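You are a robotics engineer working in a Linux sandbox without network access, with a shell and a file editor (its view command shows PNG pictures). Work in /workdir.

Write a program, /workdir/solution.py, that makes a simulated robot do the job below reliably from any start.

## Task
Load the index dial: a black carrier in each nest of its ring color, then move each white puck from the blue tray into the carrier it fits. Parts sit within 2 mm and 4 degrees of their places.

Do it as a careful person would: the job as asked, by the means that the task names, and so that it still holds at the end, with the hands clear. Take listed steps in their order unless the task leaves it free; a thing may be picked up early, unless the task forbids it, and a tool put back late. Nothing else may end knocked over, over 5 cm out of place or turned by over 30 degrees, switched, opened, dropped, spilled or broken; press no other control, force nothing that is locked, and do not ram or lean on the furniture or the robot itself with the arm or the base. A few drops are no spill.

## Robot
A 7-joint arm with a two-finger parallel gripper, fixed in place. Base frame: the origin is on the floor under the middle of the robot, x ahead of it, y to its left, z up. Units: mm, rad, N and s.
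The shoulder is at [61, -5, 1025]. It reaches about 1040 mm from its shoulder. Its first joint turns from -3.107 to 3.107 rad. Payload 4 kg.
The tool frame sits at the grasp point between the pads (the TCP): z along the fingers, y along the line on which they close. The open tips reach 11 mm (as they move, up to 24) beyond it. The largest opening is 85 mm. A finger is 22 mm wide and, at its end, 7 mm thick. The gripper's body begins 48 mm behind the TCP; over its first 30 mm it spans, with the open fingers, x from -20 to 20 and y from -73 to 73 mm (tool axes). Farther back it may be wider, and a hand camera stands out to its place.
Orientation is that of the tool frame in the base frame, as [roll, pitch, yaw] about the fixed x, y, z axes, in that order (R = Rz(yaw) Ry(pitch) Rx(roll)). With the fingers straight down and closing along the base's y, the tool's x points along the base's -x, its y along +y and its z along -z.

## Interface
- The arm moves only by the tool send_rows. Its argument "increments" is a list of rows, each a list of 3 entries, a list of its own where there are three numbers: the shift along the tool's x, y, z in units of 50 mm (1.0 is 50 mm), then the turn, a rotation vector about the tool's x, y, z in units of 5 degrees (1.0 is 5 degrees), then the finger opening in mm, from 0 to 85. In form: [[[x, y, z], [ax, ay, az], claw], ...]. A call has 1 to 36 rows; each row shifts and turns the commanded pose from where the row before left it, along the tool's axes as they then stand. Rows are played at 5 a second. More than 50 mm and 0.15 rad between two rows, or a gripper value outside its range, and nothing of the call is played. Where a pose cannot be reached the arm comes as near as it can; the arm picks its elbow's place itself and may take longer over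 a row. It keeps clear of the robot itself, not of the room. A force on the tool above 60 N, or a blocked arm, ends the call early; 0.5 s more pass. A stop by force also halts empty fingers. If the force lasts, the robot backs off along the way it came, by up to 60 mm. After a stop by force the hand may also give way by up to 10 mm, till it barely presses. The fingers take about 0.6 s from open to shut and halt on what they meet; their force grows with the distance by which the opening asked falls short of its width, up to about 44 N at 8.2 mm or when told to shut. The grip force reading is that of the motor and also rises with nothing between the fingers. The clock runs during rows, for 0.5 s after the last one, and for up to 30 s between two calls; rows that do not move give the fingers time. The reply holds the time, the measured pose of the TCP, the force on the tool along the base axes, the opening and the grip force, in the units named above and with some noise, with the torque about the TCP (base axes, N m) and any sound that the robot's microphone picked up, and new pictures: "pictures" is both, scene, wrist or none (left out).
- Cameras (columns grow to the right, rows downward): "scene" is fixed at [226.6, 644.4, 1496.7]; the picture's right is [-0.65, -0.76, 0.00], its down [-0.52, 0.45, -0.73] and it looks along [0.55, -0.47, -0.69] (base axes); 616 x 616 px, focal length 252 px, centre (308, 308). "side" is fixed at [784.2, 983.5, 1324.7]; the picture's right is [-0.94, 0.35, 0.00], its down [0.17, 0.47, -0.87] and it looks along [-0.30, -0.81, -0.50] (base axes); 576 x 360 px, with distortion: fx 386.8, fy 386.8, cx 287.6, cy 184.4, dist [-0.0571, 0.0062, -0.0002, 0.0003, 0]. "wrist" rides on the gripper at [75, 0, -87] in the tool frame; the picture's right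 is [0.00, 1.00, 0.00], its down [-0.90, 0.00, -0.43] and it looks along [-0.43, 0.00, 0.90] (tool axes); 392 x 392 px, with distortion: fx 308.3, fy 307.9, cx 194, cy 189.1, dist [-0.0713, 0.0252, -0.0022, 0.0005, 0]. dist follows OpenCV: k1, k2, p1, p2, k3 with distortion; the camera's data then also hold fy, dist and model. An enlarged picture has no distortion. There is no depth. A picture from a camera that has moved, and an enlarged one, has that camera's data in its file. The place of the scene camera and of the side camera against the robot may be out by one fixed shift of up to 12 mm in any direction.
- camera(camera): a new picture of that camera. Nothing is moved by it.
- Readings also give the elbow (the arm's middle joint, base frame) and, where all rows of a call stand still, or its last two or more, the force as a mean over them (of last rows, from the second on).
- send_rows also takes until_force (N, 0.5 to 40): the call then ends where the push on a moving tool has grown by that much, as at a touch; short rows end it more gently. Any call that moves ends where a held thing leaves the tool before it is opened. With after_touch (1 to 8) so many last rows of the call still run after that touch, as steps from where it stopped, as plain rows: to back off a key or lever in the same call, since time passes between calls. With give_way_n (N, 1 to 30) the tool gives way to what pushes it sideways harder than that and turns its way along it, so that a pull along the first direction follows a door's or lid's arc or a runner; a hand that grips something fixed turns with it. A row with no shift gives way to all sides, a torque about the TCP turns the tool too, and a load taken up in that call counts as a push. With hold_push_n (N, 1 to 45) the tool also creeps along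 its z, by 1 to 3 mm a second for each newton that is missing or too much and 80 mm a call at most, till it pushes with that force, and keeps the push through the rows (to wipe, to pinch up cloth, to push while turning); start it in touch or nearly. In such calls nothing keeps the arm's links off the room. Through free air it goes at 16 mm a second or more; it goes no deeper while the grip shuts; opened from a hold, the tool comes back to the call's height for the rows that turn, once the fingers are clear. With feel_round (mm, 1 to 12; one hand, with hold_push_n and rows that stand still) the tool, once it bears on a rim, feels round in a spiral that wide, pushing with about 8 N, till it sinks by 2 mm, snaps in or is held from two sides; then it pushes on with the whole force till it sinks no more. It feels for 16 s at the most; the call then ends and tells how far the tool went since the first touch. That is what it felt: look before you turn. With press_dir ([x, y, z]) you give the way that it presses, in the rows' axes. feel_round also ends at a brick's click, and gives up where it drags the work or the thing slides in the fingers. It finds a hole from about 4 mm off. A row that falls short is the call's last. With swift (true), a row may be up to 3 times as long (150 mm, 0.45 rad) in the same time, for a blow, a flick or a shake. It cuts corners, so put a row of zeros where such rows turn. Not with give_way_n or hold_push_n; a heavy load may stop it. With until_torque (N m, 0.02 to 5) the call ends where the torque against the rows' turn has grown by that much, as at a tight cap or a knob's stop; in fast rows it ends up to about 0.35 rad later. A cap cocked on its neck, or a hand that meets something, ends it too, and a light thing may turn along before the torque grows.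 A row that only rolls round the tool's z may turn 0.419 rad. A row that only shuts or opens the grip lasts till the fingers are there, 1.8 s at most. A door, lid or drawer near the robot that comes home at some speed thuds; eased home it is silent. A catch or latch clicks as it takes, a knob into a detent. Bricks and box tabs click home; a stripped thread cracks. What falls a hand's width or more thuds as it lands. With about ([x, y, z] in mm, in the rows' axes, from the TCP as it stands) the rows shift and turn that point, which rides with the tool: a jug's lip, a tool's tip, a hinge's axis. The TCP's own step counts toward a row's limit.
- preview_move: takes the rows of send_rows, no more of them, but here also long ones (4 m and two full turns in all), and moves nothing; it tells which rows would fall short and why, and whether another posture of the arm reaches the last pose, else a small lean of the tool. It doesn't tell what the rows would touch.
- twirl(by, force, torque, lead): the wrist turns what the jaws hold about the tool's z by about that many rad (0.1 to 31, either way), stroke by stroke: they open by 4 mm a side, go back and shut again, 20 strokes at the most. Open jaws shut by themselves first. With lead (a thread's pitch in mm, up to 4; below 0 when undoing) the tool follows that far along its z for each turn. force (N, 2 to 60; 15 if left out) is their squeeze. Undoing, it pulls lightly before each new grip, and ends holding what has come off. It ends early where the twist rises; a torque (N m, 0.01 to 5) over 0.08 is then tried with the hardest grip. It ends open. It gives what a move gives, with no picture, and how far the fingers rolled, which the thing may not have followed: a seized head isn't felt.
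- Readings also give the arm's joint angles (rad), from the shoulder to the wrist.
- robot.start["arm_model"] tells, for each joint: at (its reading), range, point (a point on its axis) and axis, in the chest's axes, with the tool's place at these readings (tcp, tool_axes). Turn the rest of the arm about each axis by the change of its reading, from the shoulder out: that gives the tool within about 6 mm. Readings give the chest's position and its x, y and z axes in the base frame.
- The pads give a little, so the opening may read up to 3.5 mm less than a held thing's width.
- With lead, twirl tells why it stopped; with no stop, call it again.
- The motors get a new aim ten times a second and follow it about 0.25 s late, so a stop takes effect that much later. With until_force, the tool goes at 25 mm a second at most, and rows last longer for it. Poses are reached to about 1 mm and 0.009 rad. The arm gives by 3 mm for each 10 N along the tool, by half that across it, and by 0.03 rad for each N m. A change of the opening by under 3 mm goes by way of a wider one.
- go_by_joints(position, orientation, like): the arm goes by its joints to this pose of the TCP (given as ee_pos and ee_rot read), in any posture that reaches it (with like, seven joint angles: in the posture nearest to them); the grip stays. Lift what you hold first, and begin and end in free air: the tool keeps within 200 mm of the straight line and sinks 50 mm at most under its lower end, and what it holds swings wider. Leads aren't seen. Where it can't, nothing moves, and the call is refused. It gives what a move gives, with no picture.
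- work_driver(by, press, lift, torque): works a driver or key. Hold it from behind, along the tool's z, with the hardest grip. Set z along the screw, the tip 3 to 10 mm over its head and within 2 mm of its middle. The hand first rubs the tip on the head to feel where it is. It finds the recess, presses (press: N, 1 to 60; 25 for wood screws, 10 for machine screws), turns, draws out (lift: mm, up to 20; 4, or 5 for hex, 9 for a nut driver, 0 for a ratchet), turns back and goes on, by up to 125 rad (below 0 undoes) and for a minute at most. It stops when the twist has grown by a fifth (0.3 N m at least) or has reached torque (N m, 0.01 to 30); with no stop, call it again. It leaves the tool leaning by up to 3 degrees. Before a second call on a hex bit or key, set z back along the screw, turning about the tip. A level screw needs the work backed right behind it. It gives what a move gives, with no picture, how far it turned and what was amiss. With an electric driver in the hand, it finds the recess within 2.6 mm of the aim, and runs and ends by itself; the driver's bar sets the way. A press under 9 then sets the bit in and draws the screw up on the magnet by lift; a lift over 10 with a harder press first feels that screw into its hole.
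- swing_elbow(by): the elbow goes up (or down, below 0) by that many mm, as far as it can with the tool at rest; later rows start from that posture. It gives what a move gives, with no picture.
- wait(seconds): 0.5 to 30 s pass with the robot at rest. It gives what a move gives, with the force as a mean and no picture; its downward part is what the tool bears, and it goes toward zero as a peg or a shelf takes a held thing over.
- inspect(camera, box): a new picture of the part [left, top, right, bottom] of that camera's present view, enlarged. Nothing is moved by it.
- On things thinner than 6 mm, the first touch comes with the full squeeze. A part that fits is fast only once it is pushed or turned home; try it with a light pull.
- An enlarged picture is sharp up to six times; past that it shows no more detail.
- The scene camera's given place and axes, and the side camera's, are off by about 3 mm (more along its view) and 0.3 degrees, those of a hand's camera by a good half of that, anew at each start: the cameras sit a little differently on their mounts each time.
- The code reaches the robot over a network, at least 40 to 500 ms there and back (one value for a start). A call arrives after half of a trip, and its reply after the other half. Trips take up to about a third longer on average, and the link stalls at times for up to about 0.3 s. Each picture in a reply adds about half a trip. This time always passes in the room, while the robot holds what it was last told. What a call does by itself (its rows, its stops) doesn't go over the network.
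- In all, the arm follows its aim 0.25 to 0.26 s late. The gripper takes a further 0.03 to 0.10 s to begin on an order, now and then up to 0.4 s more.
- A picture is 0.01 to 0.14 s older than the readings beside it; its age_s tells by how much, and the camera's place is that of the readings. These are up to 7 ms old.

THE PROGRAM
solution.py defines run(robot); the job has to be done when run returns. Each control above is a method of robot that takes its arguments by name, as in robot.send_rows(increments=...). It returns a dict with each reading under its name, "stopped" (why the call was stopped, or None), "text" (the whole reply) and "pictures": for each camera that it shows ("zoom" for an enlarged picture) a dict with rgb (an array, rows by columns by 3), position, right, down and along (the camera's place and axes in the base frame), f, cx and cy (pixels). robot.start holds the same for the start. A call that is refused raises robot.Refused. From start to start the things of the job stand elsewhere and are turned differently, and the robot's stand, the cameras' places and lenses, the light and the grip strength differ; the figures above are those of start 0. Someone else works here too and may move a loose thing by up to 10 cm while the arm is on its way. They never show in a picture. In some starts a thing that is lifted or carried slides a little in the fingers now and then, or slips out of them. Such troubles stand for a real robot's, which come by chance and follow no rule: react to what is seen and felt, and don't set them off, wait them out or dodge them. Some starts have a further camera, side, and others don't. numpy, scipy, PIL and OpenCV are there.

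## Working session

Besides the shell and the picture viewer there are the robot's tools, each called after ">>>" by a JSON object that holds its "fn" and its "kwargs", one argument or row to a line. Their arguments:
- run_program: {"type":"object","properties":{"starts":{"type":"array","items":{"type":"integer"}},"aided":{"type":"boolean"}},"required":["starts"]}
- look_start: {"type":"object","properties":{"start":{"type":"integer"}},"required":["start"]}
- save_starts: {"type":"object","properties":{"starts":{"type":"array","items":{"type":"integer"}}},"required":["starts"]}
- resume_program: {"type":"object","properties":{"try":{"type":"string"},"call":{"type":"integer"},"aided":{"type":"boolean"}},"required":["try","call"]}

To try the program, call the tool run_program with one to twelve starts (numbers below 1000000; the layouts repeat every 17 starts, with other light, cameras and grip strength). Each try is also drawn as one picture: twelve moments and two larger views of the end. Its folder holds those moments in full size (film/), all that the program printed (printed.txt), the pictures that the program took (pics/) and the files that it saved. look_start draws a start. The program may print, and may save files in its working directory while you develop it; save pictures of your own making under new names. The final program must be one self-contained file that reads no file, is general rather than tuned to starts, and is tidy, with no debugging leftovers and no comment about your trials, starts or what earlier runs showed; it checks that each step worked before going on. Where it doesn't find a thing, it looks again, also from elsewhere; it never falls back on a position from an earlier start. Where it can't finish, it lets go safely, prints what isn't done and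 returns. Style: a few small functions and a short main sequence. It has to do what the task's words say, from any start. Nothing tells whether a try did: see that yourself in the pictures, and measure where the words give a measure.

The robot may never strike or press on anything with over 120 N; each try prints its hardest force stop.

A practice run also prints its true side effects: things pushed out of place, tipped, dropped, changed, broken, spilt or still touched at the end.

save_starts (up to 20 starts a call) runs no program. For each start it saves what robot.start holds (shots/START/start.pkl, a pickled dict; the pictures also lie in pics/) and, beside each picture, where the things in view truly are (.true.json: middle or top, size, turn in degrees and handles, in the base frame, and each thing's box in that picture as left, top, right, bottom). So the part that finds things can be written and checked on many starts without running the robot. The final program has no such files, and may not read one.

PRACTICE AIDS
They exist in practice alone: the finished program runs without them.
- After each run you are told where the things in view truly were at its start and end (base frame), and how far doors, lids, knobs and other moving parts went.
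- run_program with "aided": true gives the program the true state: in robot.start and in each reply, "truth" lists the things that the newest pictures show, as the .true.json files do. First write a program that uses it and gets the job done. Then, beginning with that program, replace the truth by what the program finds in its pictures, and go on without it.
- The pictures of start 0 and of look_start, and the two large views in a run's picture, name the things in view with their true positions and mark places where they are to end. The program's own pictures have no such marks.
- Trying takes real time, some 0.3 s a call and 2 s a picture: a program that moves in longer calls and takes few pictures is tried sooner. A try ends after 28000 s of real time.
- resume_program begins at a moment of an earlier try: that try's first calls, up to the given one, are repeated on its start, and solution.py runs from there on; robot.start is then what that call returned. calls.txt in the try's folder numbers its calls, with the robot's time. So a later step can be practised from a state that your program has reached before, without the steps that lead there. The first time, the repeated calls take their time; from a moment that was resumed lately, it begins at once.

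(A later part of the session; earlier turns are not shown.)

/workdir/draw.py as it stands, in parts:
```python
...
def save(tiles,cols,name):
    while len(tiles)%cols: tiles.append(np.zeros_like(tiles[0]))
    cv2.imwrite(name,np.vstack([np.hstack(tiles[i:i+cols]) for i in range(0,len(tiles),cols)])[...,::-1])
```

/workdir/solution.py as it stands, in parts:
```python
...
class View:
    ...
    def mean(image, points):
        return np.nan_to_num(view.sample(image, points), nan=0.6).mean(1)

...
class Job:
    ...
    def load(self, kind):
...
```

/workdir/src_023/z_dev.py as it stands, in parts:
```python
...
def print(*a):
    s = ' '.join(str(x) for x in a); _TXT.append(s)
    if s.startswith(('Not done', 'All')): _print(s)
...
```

>>> {"fn": "run_program", "kwargs": {
  "starts": [64,65,66,67,68,69,70,71,73,74,75,89]
}}

```text
start 64: the program ran to its end; ended at 610 s after 391 calls; force stops 0; side effects: none; picture: runs/023_start64/film.png
truly, at the start (base frame, mm): small test carrier middle [631.0, 81.0, 804.0], turned 147.0 degrees; small test puck middle [621.0, -263.0, 808.0], turned -77.0 degrees; medium test carrier middle [745.0, 91.0, 804.0], turned -149.0 degrees; medium test puck middle [715.0, -318.0, 808.0], turned -77.0 degrees; large test carrier middle [570.0, 303.0, 804.0], turned 22.0 degrees; large test puck middle [605.0, -192.0, 808.0], turned -77.0 degrees; small test carrier middle [730.0, 274.0, 804.0], turned -1.0 degrees; small test puck middle [695.0, -165.0, 808.0], turned 32.0 degrees; medium test carrier middle [609.0, 208.0, 804.0], turned 168.0 degrees; medium test puck middle [699.0, -246.0, 808.0], turned -77.0 degrees; large test carrier middle [659.0, 402.0, 804.0], turned -46.0 degrees;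 large test puck middle [637.0, -335.0, 808.0], turned -77.0 degrees
truly, at the end (base frame, mm): small test carrier middle [654.0, -118.0, 836.0], turned -139.0 degrees; small test puck middle [654.0, -118.0, 849.0], turned -53.0 degrees; medium test carrier middle [711.0, -85.0, 836.0], turned -101.0 degrees; medium test puck middle [710.0, -85.0, 849.0], turned 38.0 degrees; large test carrier middle [596.0, -85.0, 836.0], turned -61.0 degrees; large test puck middle [711.0, -20.0, 849.0], turned -74.0 degrees; small test carrier middle [655.0, 14.0, 836.0], turned -35.0 degrees; small test puck middle [655.0, 14.0, 849.0], turned 92.0 degrees; medium test carrier middle [596.0, -18.0, 836.0], turned -152.0 degrees; medium test puck middle [596.0, -18.0, 849.0], turned 4.0 degrees; large test carrier middle [711.0, -19.0, 836.0], turned -127.0 degrees; large test puck middle [597.0, -85.0, 849.0], turned -77.0 degrees; infeed tray middle [659.0, -252.0, 800.0], turned -77.0 degrees; notepad middle [865.0, -180.0, 799.0], turned -87.0 degrees; ring gauge middle [855.0, 280.0, 802.0], turned -90.0 degrees; puck middle [1023.0, 36.0, 808.0], turned -90.0 degrees
truly, parts that move: bench scale tare button slides from 0 (shut) to 2 (open) mm: -0 at the start, -0 to -0 on the way, -0 at the end; zero button slides from 0 (shut) to 4 (open) mm: -0 at the start, -0 to -0 on the way, -0 at the end; read button slides from 0 (shut) to 4 (open) mm: -0 at the start, -0 to -0 on the way, -0 at the end

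start 65: the program ran to its end; ended at 621 s after 346 calls; force stops 0; side effects: none; picture: runs/023_start65/film.png
truly, at the start (base frame, mm): small test carrier middle [429.0, 79.0, 804.0], turned 8.0 degrees; small test puck middle [426.0, -317.0, 808.0], turned -86.0 degrees; medium test carrier middle [347.0, 155.0, 804.0], turned 11.0 degrees; medium test puck middle [511.0, -384.0, 808.0], turned -86.0 degrees; large test carrier middle [581.0, 44.0, 804.0], turned 21.0 degrees; large test puck middle [402.0, -242.0, 808.0], turned -144.0 degrees; small test carrier middle [516.0, 326.0, 804.0], turned 26.0 degrees; small test puck middle [514.0, -220.0, 808.0], turned 5.0 degrees; medium test carrier middle [567.0, 136.0, 804.0], turned 95.0 degrees; medium test puck middle [483.0, -292.0, 808.0], turned 9.0 degrees; large test carrier middle [454.0, 167.0, 804.0], turned -161.0 degrees; large test puck middle [431.0, -390.0, 808.0], turned -86.0 degrees; infeed tray middle [465.0, -312.0, 800.0], turned -86.0 degrees
truly, at the end (base frame, mm): small test carrier middle [454.0, -118.0, 836.0], turned 78.0 degrees; small test puck middle [455.0, -118.0, 849.0], turned -45.0 degrees; medium test carrier middle [397.0, -19.0, 836.0], turned 66.0 degrees; medium test puck middle [511.0, -86.0, 849.0], turned 45.0 degrees; large test carrier middle [397.0, -86.0, 836.0], turned -96.0 degrees; large test puck middle [511.0, -19.0, 849.0], turned -116.0 degrees; small test carrier middle [454.0, 14.0, 836.0], turned 43.0 degrees; small test puck middle [454.0, 14.0, 849.0], turned 1.0 degrees; medium test carrier middle [511.0, -86.0, 836.0], turned 80.0 degrees; medium test puck middle [397.0, -20.0, 849.0], turned 137.0 degrees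; large test carrier middle [512.0, -20.0, 836.0], turned 101.0 degrees; large test puck middle [397.0, -87.0, 849.0], turned -70.0 degrees; notepad middle [665.0, -180.0, 799.0], turned -87.0 degrees; infeed tray middle [465.0, -312.0, 800.0], turned -86.0 degrees; ring gauge middle [655.0, 280.0, 802.0], turned -90.0 degrees; puck middle [823.0, 36.0, 808.0], turned -90.0 degrees
truly, parts that move: bench scale tare button slides from 0 (shut) to 2 (open) mm: -0 at the start, -0 to -0 on the way, -0 at the end; emergency stop knob slides from 0 (shut) to 8 (open) mm: 0 at the start, 0 to 0 on the way, 0 at the end

start 66: the program ran to its end; ended at 510 s after 318 calls; force stops 0; side effects: none; picture: runs/023_start66/film.png
truly, at the start (base frame, mm): small test carrier middle [529.0, 436.0, 804.0], turned -77.0 degrees; small test puck middle [533.0, -262.0, 808.0], turned -5.0 degrees; medium test carrier middle [504.0, 134.0, 804.0], turned -53.0 degrees; medium test puck middle [614.0, -346.0, 808.0], turned -68.0 degrees; large test carrier middle [527.0, 344.0, 804.0], turned -19.0 degrees; large test puck middle [557.0, -186.0, 808.0], turned -131.0 degrees; small test carrier middle [624.0, 419.0, 804.0], turned -124.0 degrees; small test puck middle [638.0, -183.0, 808.0], turned 38.0 degrees; medium test carrier middle [688.0, 148.0, 804.0], turned -125.0 degrees; medium test puck middle [640.0, -271.0, 808.0], turned -103.0 degrees; large test carrier middle [659.0, 253.0, 804.0], turned -127.0 degrees; large test puck middle [546.0, -325.0, 808.0], turned -103.0 degrees
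truly, at the end (base frame, mm): small test carrier middle [605.0, 64.0, 836.0], turned -120.0 degrees; small test puck middle [604.0, -69.0, 849.0], turned 99.0 degrees; medium test carrier middle [547.0, 31.0, 836.0], turned -10.0 degrees; medium test puck middle [661.0, -34.0, 849.0], turned 92.0 degrees; large test carrier middle [661.0, 31.0, 836.0], turned -131.0 degrees; large test puck middle [661.0, 30.0, 849.0], turned -179.0 degrees; small test carrier middle [604.0, -69.0, 836.0], turned -169.0 degrees; small test puck middle [604.0, 64.0, 849.0], turned 138.0 degrees; medium test carrier middle [661.0, -34.0, 836.0], turned -101.0 degrees; medium test puck middle [548.0, 32.0, 849.0], turned -18.0 degrees; large test carrier middle [547.0, -36.0, 836.0], turned 150.0 degrees; large test puck middle [548.0, -36.0, 849.0], turned -76.0 degrees; notepad middle [815.0, -130.0, 799.0], turned -87.0 degrees; infeed tray middle [602.0, -260.0, 800.0], turned -103.0 degrees; ring gauge middle [805.0, 330.0, 802.0], turned -90.0 degrees; puck middle [973.0, 86.0, 808.0], turned -90.0 degrees
truly, parts that move: zero button slides from 0 (shut) to 4 (open) mm: -0 at the start, -0 to -0 on the way, -0 at the end; read button slides from 0 (shut) to 4 (open) mm: -0 at the start, -0 to -0 on the way, -0 at the end

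start 67: the program ran to its end; ended at 545 s after 341 calls; force stops 0; side effects: none; picture: runs/023_start67/film.png
truly, at the start (base frame, mm): small test carrier middle [495.0, 360.0, 804.0], turned 37.0 degrees; small test puck middle [571.0, -217.0, 808.0], turned -80.0 degrees; medium test carrier middle [525.0, 117.0, 804.0], turned 138.0 degrees; medium test puck middle [662.0, -276.0, 808.0], turned -80.0 degrees; large test carrier middle [594.0, 437.0, 804.0], turned -170.0 degrees; large test puck middle [559.0, -144.0, 808.0], turned -80.0 degrees; small test carrier middle [666.0, 298.0, 804.0], turned 137.0 degrees; small test puck middle [653.0, -135.0, 808.0], turned -17.0 degrees; medium test carrier middle [761.0, 35.0, 804.0], turned 70.0 degrees; medium test puck middle [626.0, -201.0, 808.0], turned -82.0 degrees; large test carrier middle [573.0, 251.0, 804.0], turned -97.0 degrees; large test puck middle [570.0, -301.0, 808.0], turned 29.0 degrees
truly, at the end (base frame, mm): small test carrier middle [605.0, 65.0, 836.0], turned 27.0 degrees; small test puck middle [604.0, -68.0, 849.0], turned -57.0 degrees; medium test carrier middle [547.0, 31.0, 836.0], turned -123.0 degrees; medium test puck middle [661.0, -35.0, 849.0], turned 42.0 degrees; large test carrier middle [662.0, 31.0, 836.0], turned 90.0 degrees; large test puck middle [662.0, 31.0, 849.0], turned -87.0 degrees; small test carrier middle [604.0, -67.0, 836.0], turned 95.0 degrees; small test puck middle [605.0, 64.0, 849.0], turned -5.0 degrees; medium test carrier middle [661.0, -35.0, 836.0], turned 150.0 degrees; medium test puck middle [547.0, 30.0, 849.0], turned -2.0 degrees; large test carrier middle [547.0, -36.0, 836.0], turned 117.0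 degrees; large test puck middle [548.0, -36.0, 849.0], turned -38.0 degrees; infeed tray middle [610.0, -208.0, 800.0], turned -80.0 degrees; notepad middle [815.0, -130.0, 799.0], turned -87.0 degrees; ring gauge middle [805.0, 330.0, 802.0], turned -90.0 degrees; puck middle [973.0, 86.0, 808.0], turned -90.0 degrees
truly, parts that move: zero button slides from 0 (shut) to 4 (open) mm: -0 at the start, -0 to -0 on the way, -0 at the end; read button slides from 0 (shut) to 4 (open) mm: -0 at the start, -0 to -0 on the way, -0 at the end

start 68: the program ran to its end; ended at 565 s after 351 calls; force stops 0; side effects: none; picture: runs/023_start68/film.png
truly, at the start (base frame, mm): small test carrier middle [571.0, 419.0, 804.0], turned 148.0 degrees; small test puck middle [509.0, -141.0, 808.0], turned -94.0 degrees; medium test carrier middle [750.0, 284.0, 804.0], turned 113.0 degrees; medium test puck middle [584.0, -219.0, 808.0], turned -94.0 degrees; large test carrier middle [449.0, 515.0, 804.0], turned 103.0 degrees; large test puck middle [514.0, -68.0, 808.0], turned -94.0 degrees; small test carrier middle [632.0, 553.0, 804.0], turned 24.0 degrees; small test puck middle [579.0, -81.0, 808.0], turned -74.0 degrees; medium test carrier middle [485.0, 231.0, 804.0], turned 92.0 degrees; medium test puck middle [589.0, -146.0, 808.0], turned -94.0 degrees; large test carrier middle [577.0, 310.0, 804.0], turned -3.0 degrees; large test puck middle [504.0, -214.0, 808.0], turned -94.0 degrees; infeed tray middle [549.0, -141.0, 800.0], turned -94.0 degrees; notepad middle [765.0, -30.0, 799.0], turned -87.0 degrees
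truly, at the end (base frame, mm): small test carrier middle [555.0, 32.0, 836.0], turned 132.0 degrees; small test puck middle [555.0, 32.0, 849.0], turned -70.0 degrees; medium test carrier middle [497.0, 131.0, 836.0], turned 128.0 degrees; medium test puck middle [611.0, 66.0, 849.0], turned 49.0 degrees; large test carrier middle [612.0, 131.0, 836.0], turned 27.0 degrees; large test puck middle [612.0, 131.0, 849.0], turned -78.0 degrees; small test carrier middle [555.0, 164.0, 836.0], turned -20.0 degrees; small test puck middle [555.0, 164.0, 849.0], turned -65.0 degrees; medium test carrier middle [612.0, 65.0, 836.0], turned -170.0 degrees; medium test puck middle [497.0, 131.0, 849.0], turned -18.0 degrees; large test carrier middle [497.0, 64.0, 836.0], turned -94.0 degrees; large test puck middle [498.0, 64.0, 849.0], turned -68.0 degrees; infeed tray middle [549.0, -141.0, 800.0], turned -94.0 degrees; notepad middle [765.0, -30.0, 799.0], turned -87.0 degrees; rubber stamp middle [770.0, -210.0, 834.0], turned -90.0 degrees; puck middle [923.0, 186.0, 808.0], turned -90.0 degrees
truly, parts that move: zero button slides from 0 (shut) to 4 (open) mm: -0 at the start, -0 to -0 on the way, -0 at the end; read button slides from 0 (shut) to 4 (open) mm: -0 at the start, -0 to -0 on the way, -0 at the end

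start 69: the program ran to its end; ended at 543 s after 344 calls; force stops 0; side effects: none; picture: runs/023_start69/film.png
truly, at the start (base frame, mm): small test carrier middle [670.0, 27.0, 804.0], turned -125.0 degrees; small test puck middle [488.0, -339.0, 808.0], turned -92.0 degrees; medium test carrier middle [541.0, 96.0, 804.0], turned 44.0 degrees; medium test puck middle [551.0, -407.0, 808.0], turned 16.0 degrees; large test carrier middle [515.0, 206.0, 804.0], turned -78.0 degrees; large test puck middle [502.0, -264.0, 808.0], turned 121.0 degrees; small test carrier middle [540.0, 331.0, 804.0], turned -67.0 degrees; small test puck middle [570.0, -268.0, 808.0], turned -92.0 degrees; medium test carrier middle [615.0, 202.0, 804.0], turned -140.0 degrees; medium test puck middle [568.0, -341.0, 808.0], turned -92.0 degrees; large test carrier middle [444.0, 27.0, 804.0], turned -167.0 degrees; large test puck middle [486.0, -412.0, 808.0], turned -92.0 degrees; infeed tray middle [528.0, -338.0, 800.0], turned -92.0 degrees
truly, at the end (base frame, mm): small test carrier middle [554.0, -168.0, 836.0], turned 158.0 degrees; small test puck middle [555.0, -167.0, 849.0], turned -57.0 degrees; medium test carrier middle [612.0, -136.0, 836.0], turned 92.0 degrees; medium test puck middle [612.0, -135.0, 849.0], turned 115.0 degrees; large test carrier middle [611.0, -70.0, 836.0], turned 130.0 degrees; large test puck middle [612.0, -70.0, 849.0], turned 136.0 degrees; small test carrier middle [555.0, -36.0, 836.0], turned -102.0 degrees; small test puck middle [555.0, -36.0, 849.0], turned -65.0 degrees; medium test carrier middle [497.0, -68.0, 836.0], turned -99.0 degrees; medium test puck middle [498.0, -68.0, 849.0],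 turned 2.0 degrees; large test carrier middle [497.0, -135.0, 836.0], turned 129.0 degrees; large test puck middle [498.0, -135.0, 849.0], turned -71.0 degrees; notepad middle [765.0, -230.0, 799.0], turned -87.0 degrees; infeed tray middle [528.0, -338.0, 800.0], turned -92.0 degrees; ring gauge middle [755.0, 230.0, 802.0], turned -90.0 degrees; puck middle [923.0, -14.0, 808.0], turned -90.0 degrees
truly, parts that move: bench scale tare button slides from 0 (shut) to 2 (open) mm: -0 at the start, -0 to -0 on the way, -0 at the end; emergency stop knob slides from 0 (shut) to 8 (open) mm: 0 at the start, 0 to 0 on the way, 0 at the end

start 70: the program ran to its end; ended at 580 s after 329 calls; force stops 0; side effects: none; picture: runs/023_start70/film.png
truly, at the start (base frame, mm): small test carrier middle [581.0, 54.0, 804.0], turned 124.0 degrees; small test puck middle [606.0, -325.0, 808.0], turned -79.0 degrees; medium test carrier middle [767.0, -33.0, 804.0], turned -122.0 degrees; medium test puck middle [724.0, -389.0, 808.0], turned -80.0 degrees; large test carrier middle [636.0, 324.0, 804.0], turned -12.0 degrees; large test puck middle [593.0, -253.0, 808.0], turned -79.0 degrees; small test carrier middle [696.0, 164.0, 804.0], turned -25.0 degrees; small test puck middle [658.0, -240.0, 808.0], turned -83.0 degrees; medium test carrier middle [565.0, 230.0, 804.0], turned -113.0 degrees; medium test puck middle [685.0, -310.0, 808.0], turned -79.0 degrees; large test carrier middle [582.0, 149.0, 804.0], turned -90.0 degrees; large test puck middle [620.0, -397.0, 808.0], turned -79.0 degrees; infeed tray middle [645.0, -315.0, 800.0], turned -79.0 degrees
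truly, at the end (base frame, mm): small test carrier middle [654.0, -169.0, 836.0], turned 133.0 degrees; small test puck middle [654.0, -169.0, 849.0], turned -48.0 degrees; medium test carrier middle [712.0, -135.0, 836.0], turned -97.0 degrees; medium test puck middle [711.0, -135.0, 849.0], turned -35.0 degrees; large test carrier middle [711.0, -70.0, 836.0], turned -116.0 degrees; large test puck middle [711.0, -70.0, 849.0], turned -76.0 degrees; small test carrier middle [655.0, -36.0, 836.0], turned -40.0 degrees; small test puck middle [654.0, -37.0, 849.0], turned -38.0 degrees; medium test carrier middle [597.0, -69.0, 836.0], turned -77.0 degrees; medium test puck middle [598.0, -68.0, 849.0], turned 6.0 degrees; large test carrier middle [597.0, -136.0, 836.0], turned -167.0 degrees; large test puck middle [597.0, -135.0, 849.0], turned -74.0 degrees; infeed tray middle [645.0, -315.0, 800.0], turned -79.0 degrees; notepad middle [865.0, -230.0, 799.0], turned -87.0 degrees; ring gauge middle [855.0, 230.0, 802.0], turned -90.0 degrees; puck middle [1023.0, -14.0, 808.0], turned -90.0 degrees
truly, parts that move: bench scale tare button slides from 0 (shut) to 2 (open) mm: -0 at the start, -0 to -0 on the way, -0 at the end; zero button slides from 0 (shut) to 4 (open) mm: -0 at the start, -0 to -0 on the way, -0 at the end; read button slides from 0 (shut) to 4 (open) mm: -0 at the start, -0 to -0 on the way, -0 at the end

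start 71: the program ran to its end; ended at 847 s after 493 calls; force stops 0; side effects: none; picture: runs/023_start71/film.png
truly, at the start (base frame, mm): small test carrier middle [527.0, 339.0, 804.0], turned -102.0 degrees; small test puck middle [426.0, -120.0, 808.0], turned -58.0 degrees; medium test carrier middle [454.0, 231.0, 804.0], turned 22.0 degrees; medium test puck middle [553.0, -189.0, 808.0], turned 33.0 degrees; large test carrier middle [456.0, 535.0, 804.0], turned -2.0 degrees; large test puck middle [445.0, -49.0, 808.0], turned -85.0 degrees; small test carrier middle [547.0, 428.0, 804.0], turned 88.0 degrees; small test puck middle [547.0, -27.0, 808.0], turned -52.0 degrees; medium test carrier middle [592.0, 246.0, 804.0], turned -37.0 degrees; medium test puck middle [531.0, -114.0, 808.0], turned -85.0 degrees; large test carrier middle [434.0, 343.0, 804.0], turned 11.0 degrees; large test puck middle [459.0, -195.0, 808.0], turned -85.0 degrees; infeed tray middle [491.0, -116.0, 800.0], turned -85.0 degrees; rubber stamp middle [720.0, -210.0, 834.0], turned -90.0 degrees; notepad middle [715.0, -30.0, 799.0], turned -87.0 degrees
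truly, at the end (base frame, mm): small test carrier middle [505.0, 32.0, 836.0], turned -118.0 degrees; small test puck middle [505.0, 32.0, 849.0], turned -23.0 degrees; medium test carrier middle [447.0, 132.0, 836.0], turned -20.0 degrees; medium test puck middle [562.0, 66.0, 849.0], turned -87.0 degrees; large test carrier middle [561.0, 130.0, 836.0], turned -116.0 degrees; large test puck middle [561.0, 129.0, 849.0], turned -74.0 degrees; small test carrier middle [505.0, 164.0, 836.0], turned 47.0 degrees; small test puck middle [505.0, 164.0, 849.0], turned 33.0 degrees; medium test carrier middle [562.0, 66.0, 836.0], turned 20.0 degrees; medium test puck middle [447.0, 132.0, 849.0], turned -11.0 degrees; large test carrier middle [446.0, 64.0, 836.0], turned -84.0 degrees; large test puck middle [446.0, 64.0, 849.0], turned -73.0 degrees; infeed tray middle [491.0, -116.0, 800.0], turned -85.0 degrees; notepad middle [715.0, -30.0, 799.0], turned -87.0 degrees; rubber stamp middle [720.0, -210.0, 834.0], turned -90.0 degrees; bench scale tare button middle [854.0, -65.0, 814.0], slid to -0.0 (shut 0.0, open 2.0)
truly, parts that move: bench scale tare button slides from 0 (shut) to 2 (open) mm: -0 at the start, -0 to -0 on the way, -0 at the end

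start 73: the program ran to its end; ended at 639 s after 344 calls; force stops 0; side effects: none; picture: runs/023_start73/film.png
truly, at the start (base frame, mm): small test carrier middle [663.0, 81.0, 804.0], turned 71.0 degrees; small test puck middle [558.0, -258.0, 808.0], turned -92.0 degrees; medium test carrier middle [647.0, 280.0, 804.0], turned 176.0 degrees; medium test puck middle [615.0, -334.0, 808.0], turned -9.0 degrees; large test carrier middle [502.0, 368.0, 804.0], turned -102.0 degrees; large test puck middle [560.0, -184.0, 808.0], turned -92.0 degrees; small test carrier middle [652.0, 173.0, 804.0], turned -58.0 degrees; small test puck middle [640.0, -187.0, 808.0], turned -92.0 degrees; medium test carrier middle [664.0, 371.0, 804.0], turned -104.0 degrees; medium test puck middle [638.0, -260.0, 808.0], turned -92.0 degrees; large test carrier middle [541.0, 157.0, 804.0], turned -50.0 degrees; large test puck middle [555.0, -331.0, 808.0], turned -92.0 degrees
truly, at the end (base frame, mm): small test carrier middle [604.0, -119.0, 836.0], turned 3.0 degrees; small test puck middle [605.0, -119.0, 849.0], turned -65.0 degrees; medium test carrier middle [662.0, -85.0, 836.0], turned -127.0 degrees; medium test puck middle [661.0, -85.0, 849.0], turned 135.0 degrees; large test carrier middle [661.0, -19.0, 836.0], turned 173.0 degrees; large test puck middle [661.0, -20.0, 849.0], turned 146.0 degrees; small test carrier middle [604.0, 14.0, 836.0], turned -156.0 degrees; small test puck middle [605.0, 14.0, 849.0], turned -75.0 degrees; medium test carrier middle [548.0, -19.0, 836.0], turned -46.0 degrees; medium test puck middle [548.0, -19.0, 849.0], turned -8.0 degrees; large test carrier middle [546.0, -86.0, 836.0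], turned -136.0 degrees; large test puck middle [546.0, -86.0, 849.0], turned -118.0 degrees; infeed tray middle [598.0, -256.0, 800.0], turned -92.0 degrees; notepad middle [815.0, -180.0, 799.0], turned -87.0 degrees; ring gauge middle [805.0, 280.0, 802.0], turned -90.0 degrees; puck middle [973.0, 36.0, 808.0], turned -90.0 degrees

start 74: the program ran to its end; ended at 578 s after 355 calls; force stops 0; side effects: none; picture: runs/023_start74/film.png
truly, at the start (base frame, mm): small test carrier middle [482.0, 315.0, 804.0], turned 178.0 degrees; small test puck middle [420.0, -318.0, 808.0], turned -78.0 degrees; medium test carrier middle [459.0, 91.0, 804.0], turned -173.0 degrees; medium test puck middle [514.0, -373.0, 808.0], turned -78.0 degrees; large test carrier middle [481.0, 195.0, 804.0], turned -25.0 degrees; large test puck middle [405.0, -246.0, 808.0], turned -78.0 degrees; small test carrier middle [362.0, 17.0, 804.0], turned 136.0 degrees; small test puck middle [493.0, -215.0, 808.0], turned 11.0 degrees; medium test carrier middle [549.0, 43.0, 804.0], turned -52.0 degrees; medium test puck middle [522.0, -302.0, 808.0], turned 1.0 degrees; large test carrier middle [396.0, 311.0, 804.0], turned 122.0 degrees; large test puck middle [436.0, -390.0, 808.0], turned -78.0 degrees; infeed tray middle [459.0, -307.0, 800.0], turned -78.0 degrees
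truly, at the end (base frame, mm): small test carrier middle [454.0, -36.0, 836.0], turned 141.0 degrees; small test puck middle [455.0, -168.0, 849.0], turned -36.0 degrees; medium test carrier middle [397.0, -68.0, 836.0], turned -125.0 degrees; medium test puck middle [512.0, -135.0, 849.0], turned 44.0 degrees; large test carrier middle [397.0, -136.0, 836.0], turned -104.0 degrees; large test puck middle [512.0, -69.0, 849.0], turned -80.0 degrees; small test carrier middle [455.0, -168.0, 836.0], turned 96.0 degrees; small test puck middle [454.0, -36.0, 849.0], turned 76.0 degrees; medium test carrier middle [512.0, -135.0, 836.0], turned 5.0 degrees; medium test puck middle [398.0, -68.0, 849.0], turned 49.0 degrees; large test carrier middle [512.0, -69.0, 836.0], turned 19.0 degrees; large test puck middle [397.0, -136.0, 849.0], turned -69.0 degrees; infeed tray middle [459.0, -307.0, 800.0], turned -78.0 degrees; notepad middle [665.0, -230.0, 799.0], turned -87.0 degrees; ring gauge middle [655.0, 230.0, 802.0], turned -90.0 degrees; puck middle [823.0, -14.0, 808.0], turned -90.0 degrees
truly, parts that move: bench scale tare button slides from 0 (shut) to 2 (open) mm: -0 at the start, -0 to -0 on the way, -0 at the end; emergency stop knob slides from 0 (shut) to 8 (open) mm: 0 at the start, 0 to 0 on the way, 0 at the end

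start 75: the program ran to its end; ended at 620 s after 348 calls; force stops 0; side effects: none; picture: runs/023_start75/film.png
truly, at the start (base frame, mm): small test carrier middle [698.0, 403.0, 804.0], turned 52.0 degrees; small test puck middle [628.0, -272.0, 808.0], turned -90.0 degrees; medium test carrier middle [607.0, 113.0, 804.0], turned 119.0 degrees; medium test puck middle [728.0, -340.0, 808.0], turned 123.0 degrees; large test carrier middle [574.0, 249.0, 804.0], turned -79.0 degrees; large test puck middle [619.0, -183.0, 808.0], turned -77.0 degrees; small test carrier middle [704.0, 217.0, 804.0], turned 160.0 degrees; small test puck middle [708.0, -198.0, 808.0], turned -90.0 degrees; medium test carrier middle [740.0, 102.0, 804.0], turned -86.0 degrees; medium test puck middle [698.0, -266.0, 808.0], turned -49.0 degrees; large test carrier middle [591.0, 337.0, 804.0], turned 174.0 degrees; large test puck middle [628.0, -345.0, 808.0], turned -90.0 degrees
truly, at the end (base frame, mm): small test carrier middle [655.0, 13.0, 836.0], turned 20.0 degrees; small test puck middle [654.0, -120.0, 849.0], turned -64.0 degrees; medium test carrier middle [597.0, -19.0, 836.0], turned -177.0 degrees; medium test puck middle [712.0, -85.0, 849.0], turned -173.0 degrees; large test carrier middle [597.0, -86.0, 836.0], turned -164.0 degrees; large test puck middle [711.0, -21.0, 849.0], turned -44.0 degrees; small test carrier middle [654.0, -119.0, 836.0], turned 97.0 degrees; small test puck middle [655.0, 14.0, 849.0], turned -73.0 degrees; medium test carrier middle [711.0, -86.0, 836.0], turned -79.0 degrees; medium test puck middle [598.0, -19.0, 849.0], turned 33.0 degrees; large test carrier middle [711.0, -20.0, 836.0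], turned 111.0 degrees; large test puck middle [597.0, -86.0, 849.0], turned -73.0 degrees; infeed tray middle [668.0, -269.0, 800.0], turned -90.0 degrees; notepad middle [865.0, -180.0, 799.0], turned -87.0 degrees; ring gauge middle [855.0, 280.0, 802.0], turned -90.0 degrees; puck middle [1023.0, 36.0, 808.0], turned -90.0 degrees
truly, parts that move: zero button slides from 0 (shut) to 4 (open) mm: -0 at the start, -0 to -0 on the way, -0 at the end; read button slides from 0 (shut) to 4 (open) mm: -0 at the start, -0 to -0 on the way, -0 at the end

start 89: the program ran to its end; ended at 567 s after 361 calls; force stops 0; side effects: none; picture: runs/023_start89/film.png
truly, at the start (base frame, mm): small test carrier middle [589.0, 80.0, 804.0], turned -59.0 degrees; small test puck middle [646.0, -229.0, 808.0], turned -173.0 degrees; medium test carrier middle [748.0, 408.0, 804.0], turned -23.0 degrees; medium test puck middle [701.0, -313.0, 808.0], turned -90.0 degrees; large test carrier middle [647.0, 302.0, 804.0], turned 87.0 degrees; large test puck middle [620.0, -167.0, 808.0], turned -90.0 degrees; small test carrier middle [696.0, 74.0, 804.0], turned 168.0 degrees; small test puck middle [700.0, -166.0, 808.0], turned -90.0 degrees; medium test carrier middle [599.0, 199.0, 804.0], turned -167.0 degrees; medium test puck middle [701.0, -240.0, 808.0], turned -90.0 degrees; large test carrier middle [689.0, 216.0, 804.0], turned 13.0 degrees; large test puck middle [608.0, -299.0, 808.0], turned 77.0 degrees
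truly, at the end (base frame, mm): small test carrier middle [654.0, 14.0, 836.0], turned -23.0 degrees; small test puck middle [654.0, -118.0, 849.0], turned -151.0 degrees; medium test carrier middle [597.0, -19.0, 836.0], turned 7.0 degrees; medium test puck middle [710.0, -86.0, 849.0], turned 41.0 degrees; large test carrier middle [711.0, -19.0, 836.0], turned 0.0 degrees; large test puck middle [710.0, -19.0, 849.0], turned -68.0 degrees; small test carrier middle [655.0, -118.0, 836.0], turned 94.0 degrees; small test puck middle [654.0, 15.0, 849.0], turned -37.0 degrees; medium test carrier middle [711.0, -86.0, 836.0], turned -127.0 degrees; medium test puck middle [597.0, -20.0, 849.0], turned -9.0 degrees; large test carrier middle [597.0, -85.0, 836.0], turned -96.0 degrees; large test puck middle [598.0, -86.0, 849.0], turned 23.0 degrees; infeed tray middle [660.0, -238.0, 800.0], turned -90.0 degrees; notepad middle [865.0, -180.0, 799.0], turned -87.0 degrees; ring gauge middle [855.0, 280.0, 802.0], turned -90.0 degrees; puck middle [1023.0, 36.0, 808.0], turned -90.0 degrees
truly, parts that move: zero button slides from 0 (shut) to 4 (open) mm: -0 at the start, -0 to -0 on the way, -0 at the end; read button slides from 0 (shut) to 4 (open) mm: -0 at the start, -0 to -0 on the way, -0 at the end
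```

```bash
cd /workdir && cmp solution.py runs/023_start89/solution.py && echo same; cat runs/023_*/printed.txt | cut -c1-200 | sort | uniq -c; python3 - <<'E'
import numpy as np
# true end positions as reported: sc sp mc mp lc lp sc sp mc mp lc lp
R={64:"654 -118 654 -118 711 -85 710 -85 596 -85 711 -20 655 14 655 14 596 -18 596 -18 711 -19 597 -85",
65:"454 -118 455 -118 397 -19 511 -86 397 -86 511 -19 454 14 454 14 511 -86 397 -20 512 -20 397 -87",
66:"605 64 604 -69 547 31 661 -34 661 31 661 30 604 -69 604 64 661 -34 548 32 547 -36 548 -36",
67:"605 65 604 -68 547 31 661 -35 662 31 662 31 604 -67 605 64 661 -35 547 30 547 -36 548 -36",
68:"555 32 555 32 497 131 611 66 612 131 612 131 555 164 555 164 612 65 497 131 497 64 498 64",
69:"554 -168 555 -167 612 -136 612 -135 611 -70 612 -70 555 -36 555 -36 497 -68 498 -68 497 -135 498 -135",
70:"654 -169 654 -169 712 -135 711 -135 711 -70 711 -70 655 -36 654 -37 597 -69 598 -68 597 -136 597 -135",
71:"505 32 505 32 447 132 562 66 561 130 561 129 505 164 505 164 562 66 447 132 446 64 446 64",
73:"604 -119 605 -119 662 -85 661 -85 661 -19 661 -20 604 14 605 14 548 -19 548 -19 546 -86 546 -86",
74:"454 -36 455 -168 397 -68 512 -135 397 -136 512 -69 455 -168 454 -36 512 -135 398 -68 512 -69 397 -136",
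75:"655 13 654 -120 597 -19 712 -85 597 -86 711 -21 654 -119 655 14 711 -86 598 -19 711 -20 597 -86",
89:"654 14 654 -118 597 -19 710 -86 711 -19 710 -19 655 -118 654 15 711 -86 597 -20 597 -85 598 -86"}
P={k:np.array(v.split(),float).reshape(12,2) for k,v in R.items()}
off=np.mean([(p[::2].mean(0)+25)%50-25 for p in P.values()],0); print('dial offset',off)
ang={0:(90,270),1:(150,330),2:(30,210)}
for k,p in P.items():
    c=np.round((p[::2].mean(0)-off)/50)*50+off
    cn=[];pc=[];pn=[]
    for s in range(3):
        N=c+66*np.array([[np.cos(np.radians(a)),np.sin(np.radians(a))] for a in ang[s]])
        C=p[[2*s,6+2*s]];U=p[[2*s+1,7+2*s]]
        d=lambda A,B:np.linalg.norm(A[:,None]-B[None],axis=2).min(0)
        cn+=list(d(C,N));pc+=list(d(U,C));pn+=list(d(U,N))
    print(k,'carrier-nest %.1f puck-carrier %.1f puck-nest %.1f'%(max(cn),max(pc),max(pn)))
E
head -3 runs/023_start71/calls.txt; grep -c . runs/023_start71/calls.txt; ls shots | head -3; python3 -c "
import json,glob
f=sorted(glob.glob('/workdir/shots/4/pics/*scene.true.json')+glob.glob('/workdir/shots/4/*scene.true.json'))
print(f); d=json.load(open(f[0])); d=d if isinstance(d,list) else d.get('things',d); print(json.dumps(d[:2])[:700])"
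```

```text
same
dial offset [ 4.26388889 -2.20833333]
64 carrier-nest 1.6 puck-carrier 1.0 puck-nest 1.6
65 carrier-nest 1.0 puck-carrier 1.4 puck-nest 1.8
66 carrier-nest 1.3 puck-carrier 1.4 puck-nest 1.5
67 carrier-nest 1.4 puck-carrier 1.0 puck-nest 1.2
68 carrier-nest 0.8 puck-carrier 1.4 puck-nest 1.3
69 carrier-nest 1.2 puck-carrier 1.4 puck-nest 1.5
70 carrier-nest 0.9 puck-carrier 1.4 puck-nest 1.5
71 carrier-nest 1.4 puck-carrier 1.0 puck-nest 1.8
73 carrier-nest 1.4 puck-carrier 1.0 puck-nest 1.4
74 carrier-nest 1.2 puck-carrier 1.0 puck-nest 1.5
75 carrier-nest 1.1 puck-carrier 1.4 puck-nest 1.8
89 carrier-nest 0.9 puck-carrier 1.4 puck-nest 1.6
1 8.8 s go_by_joints
2 11.3 s send_rows
3 11.5 s camera
493
0
1
10
['/workdir/shots/4/pics/000_scene.true.json']
[{"name": "small test carrier", "centre": [589.0, 80.0, 804.0], "size": [58.0, 58.0, 18.0], "yaw": -59.0, "tilt": 0, "foot_top_z": [795.0, 813.0], "box": [283, 281, 299, 295]}, {"name": "small test puck", "centre": [646.0, -229.0, 808.0], "size": [36.0, 36.0, 19.0], "yaw": -173.0, "tilt": 0, "foot_top_z": [799.0, 818.0], "box": [360, 325, 374, 339]}]
```

View /workdir/runs/023_start71/film.png

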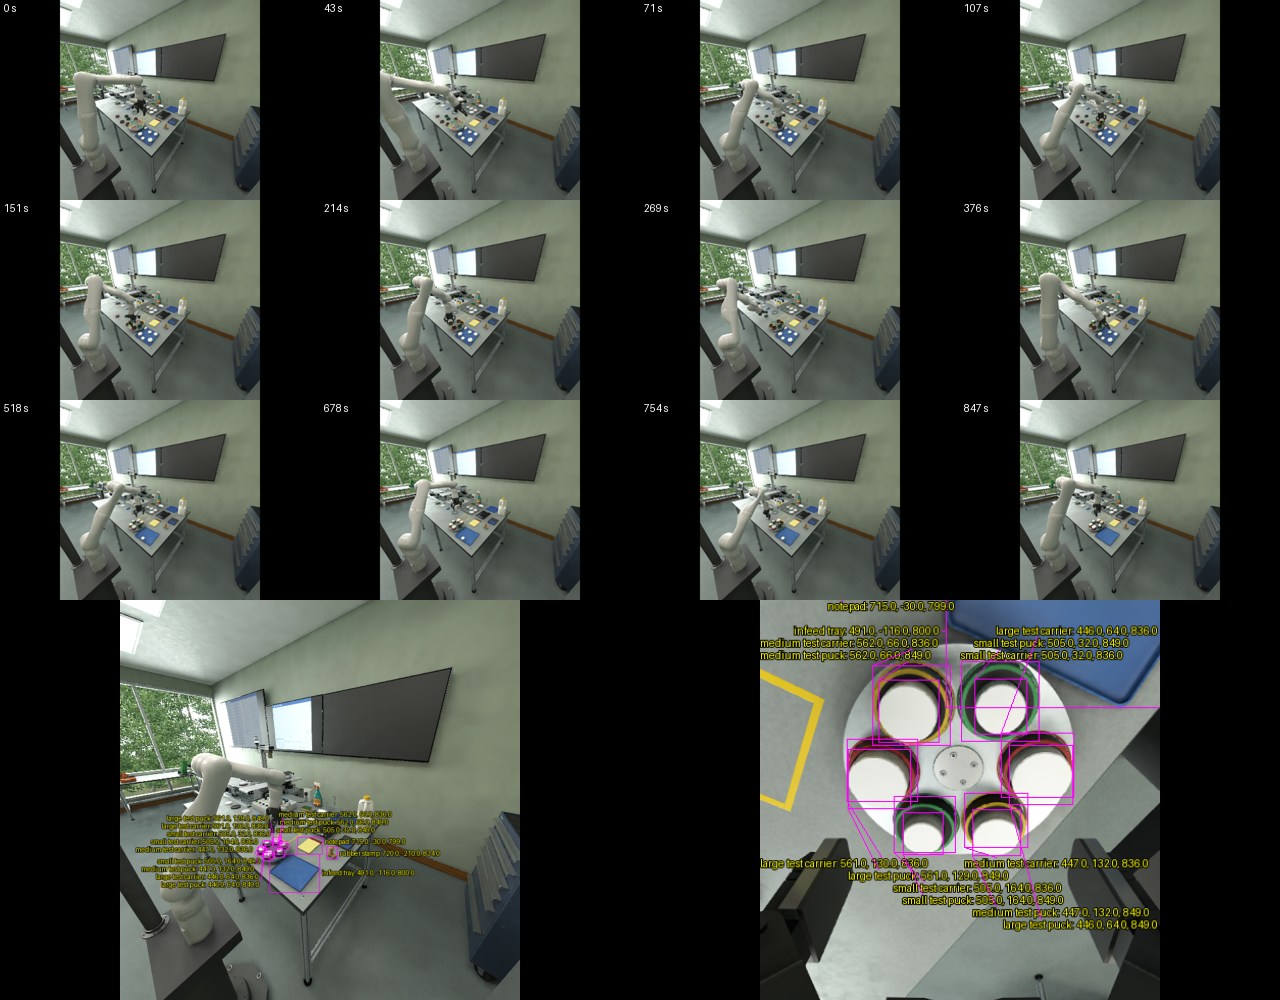

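```bash
cd /workdir && ls runs/023_start71/pics | sed 's/^[0-9]*//' | sort | uniq -c; f=$(ls runs/023_start71/pics/*zoom*.json | head -1); cat $f | tr -d '\n ' | cut -c1-500; echo; grep -h -o "[a-z_]*$" runs/023_*/calls.txt | sort | uniq -c; python3 - <<'E'
import glob,json,re,numpy as np
for d in sorted(glob.glob('/workdir/runs/023_*')):
    Z=[(int(re.findall(r'(\d+)_',f.split('/')[-1])[0]),json.load(open(f))) for f in sorted(glob.glob(d+'/pics/*zoom*.json'))]
    print(d[-7:],len(Z),[(n,round(j['f'])) for n,j in Z if j['f']<1.35*min(j['f'] for _,j in Z)])
E
```

```text
      1 _scene.json
      1 _scene.png
      1 _side.json
      1 _side.png
     33 _wrist.json
     33 _wrist.png
    130 _zoom.json
    130 _zoom.png
{"position":[598.2,356.1,987.1],"right":[0.235,-0.972,0.0035],"down":[-0.8774,-0.2107,0.431],"along":[-0.4181,-0.1044,-0.9024],"f":756.8,"cx":198.5,"cy":225.8,"age_s":0.074}

    361 camera
     31 go_by_joints
   1023 inspect
   2906 send_rows
start64 96 [(146, 294), (148, 294), (150, 294), (228, 294), (230, 294), (232, 294)]
start65 80 [(41, 467), (48, 468), (72, 470), (77, 471), (99, 470), (103, 468), (126, 471), (130, 472), (153, 464), (158, 468), (181, 466), (186, 468), (202, 434), (205, 429), (207, 430), (225, 478), (230, 476), (252, 468), (256, 468), (276, 476), (289, 474), (294, 472), (314, 474), (318, 475), (342, 468), (346, 468), (366, 480), (370, 480), (386, 431), (388, 436), (390, 430)]
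start66 78 [(34, 470), (39, 472), (66, 470), (71, 472), (98, 470), (102, 468), (122, 471), (127, 472), (149, 472), (153, 472), (176, 468), (180, 467), (197, 432), (199, 431), (202, 431), (218, 478), (222, 479), (241, 474), (245, 475), (266, 472), (270, 472), (288, 472), (293, 472), (310, 473), (314, 475), (334, 476), (339, 476), (354, 429), (356, 432), (359, 429)]
start67 78 [(37, 468), (42, 468), (68, 468), (73, 468), (98, 468), (103, 468), (127, 469), (132, 471), (156, 466), (161, 468), (184, 466), (189, 468), (207, 432), (209, 431), (211, 431), (226, 478), (231, 476), (252, 477), (257, 476), (278, 470), (282, 472), (305, 474), (309, 472), (332, 477), (336, 476), (357, 478), (361, 476), (378, 436), (380, 431), (382, 431)]
start68 80 [(36, 466), (41, 468), (62, 466), (67, 468), (90, 467), (95, 468), (140, 474), (145, 476), (166, 470), (171, 472), (195, 482), (200, 480), (214, 432), (216, 432), (218, 429), (234, 480), (239, 480), (257, 472), (262, 472), (286, 476), (290, 476), (314, 472), (318, 472), (339, 474), (344, 472), (364, 482), (373, 478), (377, 480), (390, 432), (392, 432), (394, 432)]
start69 80 [(36, 470), (41, 472), (67, 470), (72, 471), (97, 471), (101, 472), (125, 470), (130, 471), (154, 470), (158, 471), (180, 470), (185, 471), (199, 434), (202, 430), (204, 429), (222, 480), (227, 480), (248, 475), (253, 472), (274, 472), (279, 472), (300, 472), (304, 472), (328, 478), (332, 480), (353, 479), (364, 478), (368, 479), (383, 429), (385, 429), (387, 429)]
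start70 79 [(39, 466), (44, 468), (66, 471), (72, 472), (107, 470), (112, 471), (134, 471), (139, 471), (158, 468), (163, 468), (183, 469), (188, 468), (201, 429), (203, 432), (205, 431), (223, 474), (227, 476), (247, 476), (251, 480), (272, 468), (276, 468), (299, 472), (304, 475), (326, 489), (330, 489), (348, 476), (353, 480), (367, 429), (370, 432), (372, 430)]
start71 130 [(179, 294), (182, 294), (184, 294), (361, 294), (363, 294), (365, 294), (381, 294), (383, 294), (385, 294), (405, 294), (407, 294), (409, 294), (440, 294), (442, 294), (445, 294), (466, 294), (468, 294), (470, 294)]
start73 78 [(37, 468), (43, 468), (69, 471), (74, 468), (100, 468), (105, 471), (130, 469), (135, 468), (160, 471), (165, 472), (188, 468), (193, 468), (209, 431), (212, 431), (214, 429), (232, 476), (236, 476), (260, 474), (265, 476), (285, 472), (289, 472), (313, 476), (317, 475), (338, 476), (343, 476), (366, 478), (370, 476), (384, 429), (386, 431), (388, 434)]
start74 86 [(72, 294), (75, 294), (77, 294)]
start75 78 [(37, 470), (43, 472), (66, 470), (71, 471), (98, 468), (103, 468), (126, 470), (131, 471), (152, 467), (156, 467), (199, 476), (204, 476), (220, 428), (222, 432), (224, 431), (241, 480), (245, 480), (269, 478), (273, 476), (297, 470), (301, 472), (319, 470), (323, 471), (344, 480), (348, 484), (368, 476), (372, 476), (387, 427), (389, 432), (391, 432)]
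start89 80 [(37, 466), (43, 464), (70, 468), (75, 468), (102, 468), (107, 468), (148, 484), (153, 484), (177, 468), (182, 468), (204, 468), (208, 468), (222, 431), (224, 431), (226, 431), (241, 476), (246, 475), (266, 472), (279, 468), (284, 472), (304, 478), (308, 479), (330, 478), (334, 479), (356, 470), (361, 472), (382, 480), (386, 483), (400, 432), (402, 432), (404, 429)]
```

```bash
cd /workdir && python3 - <<'E'
import glob,json,re
from PIL import Image, ImageDraw
rows=[]
for s in (64,74,71):
    fs=sorted(glob.glob(f'runs/023_start{s}/pics/*zoom.json')+glob.glob(f'runs/023_start{s}/pics/*wrist.json'))
    F=[json.load(open(f))['f'] for f in fs]
    for i,f in enumerate(fs):
        if 'zoom' in f and round(F[i])==294 and round(F[i-1])!=294:
            rows.append((s,[fs[i-2],fs[i-1],fs[i+1],fs[i+3],fs[i+4],fs[i+6]]))
S=215
W=Image.new('RGB',(6*S,len(rows)*S))
for r,(s,fl) in enumerate(rows):
    for c,f in enumerate(fl):
        im=Image.open(f[:-5]+'.png').convert('RGB').resize((S,S)); ImageDraw.Draw(im).text((3,3),f'{s} {f.split("/")[-1][:-5]}',fill=(255,0,255)); W.paste(im,(c*S,r*S))
W.crop((0,0,6*S,4*S)).save('my/rec_a.png'); W.crop((0,4*S,6*S,len(rows)*S)).save('my/rec_b.png'); print(len(rows))
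E
```

```text
9
```

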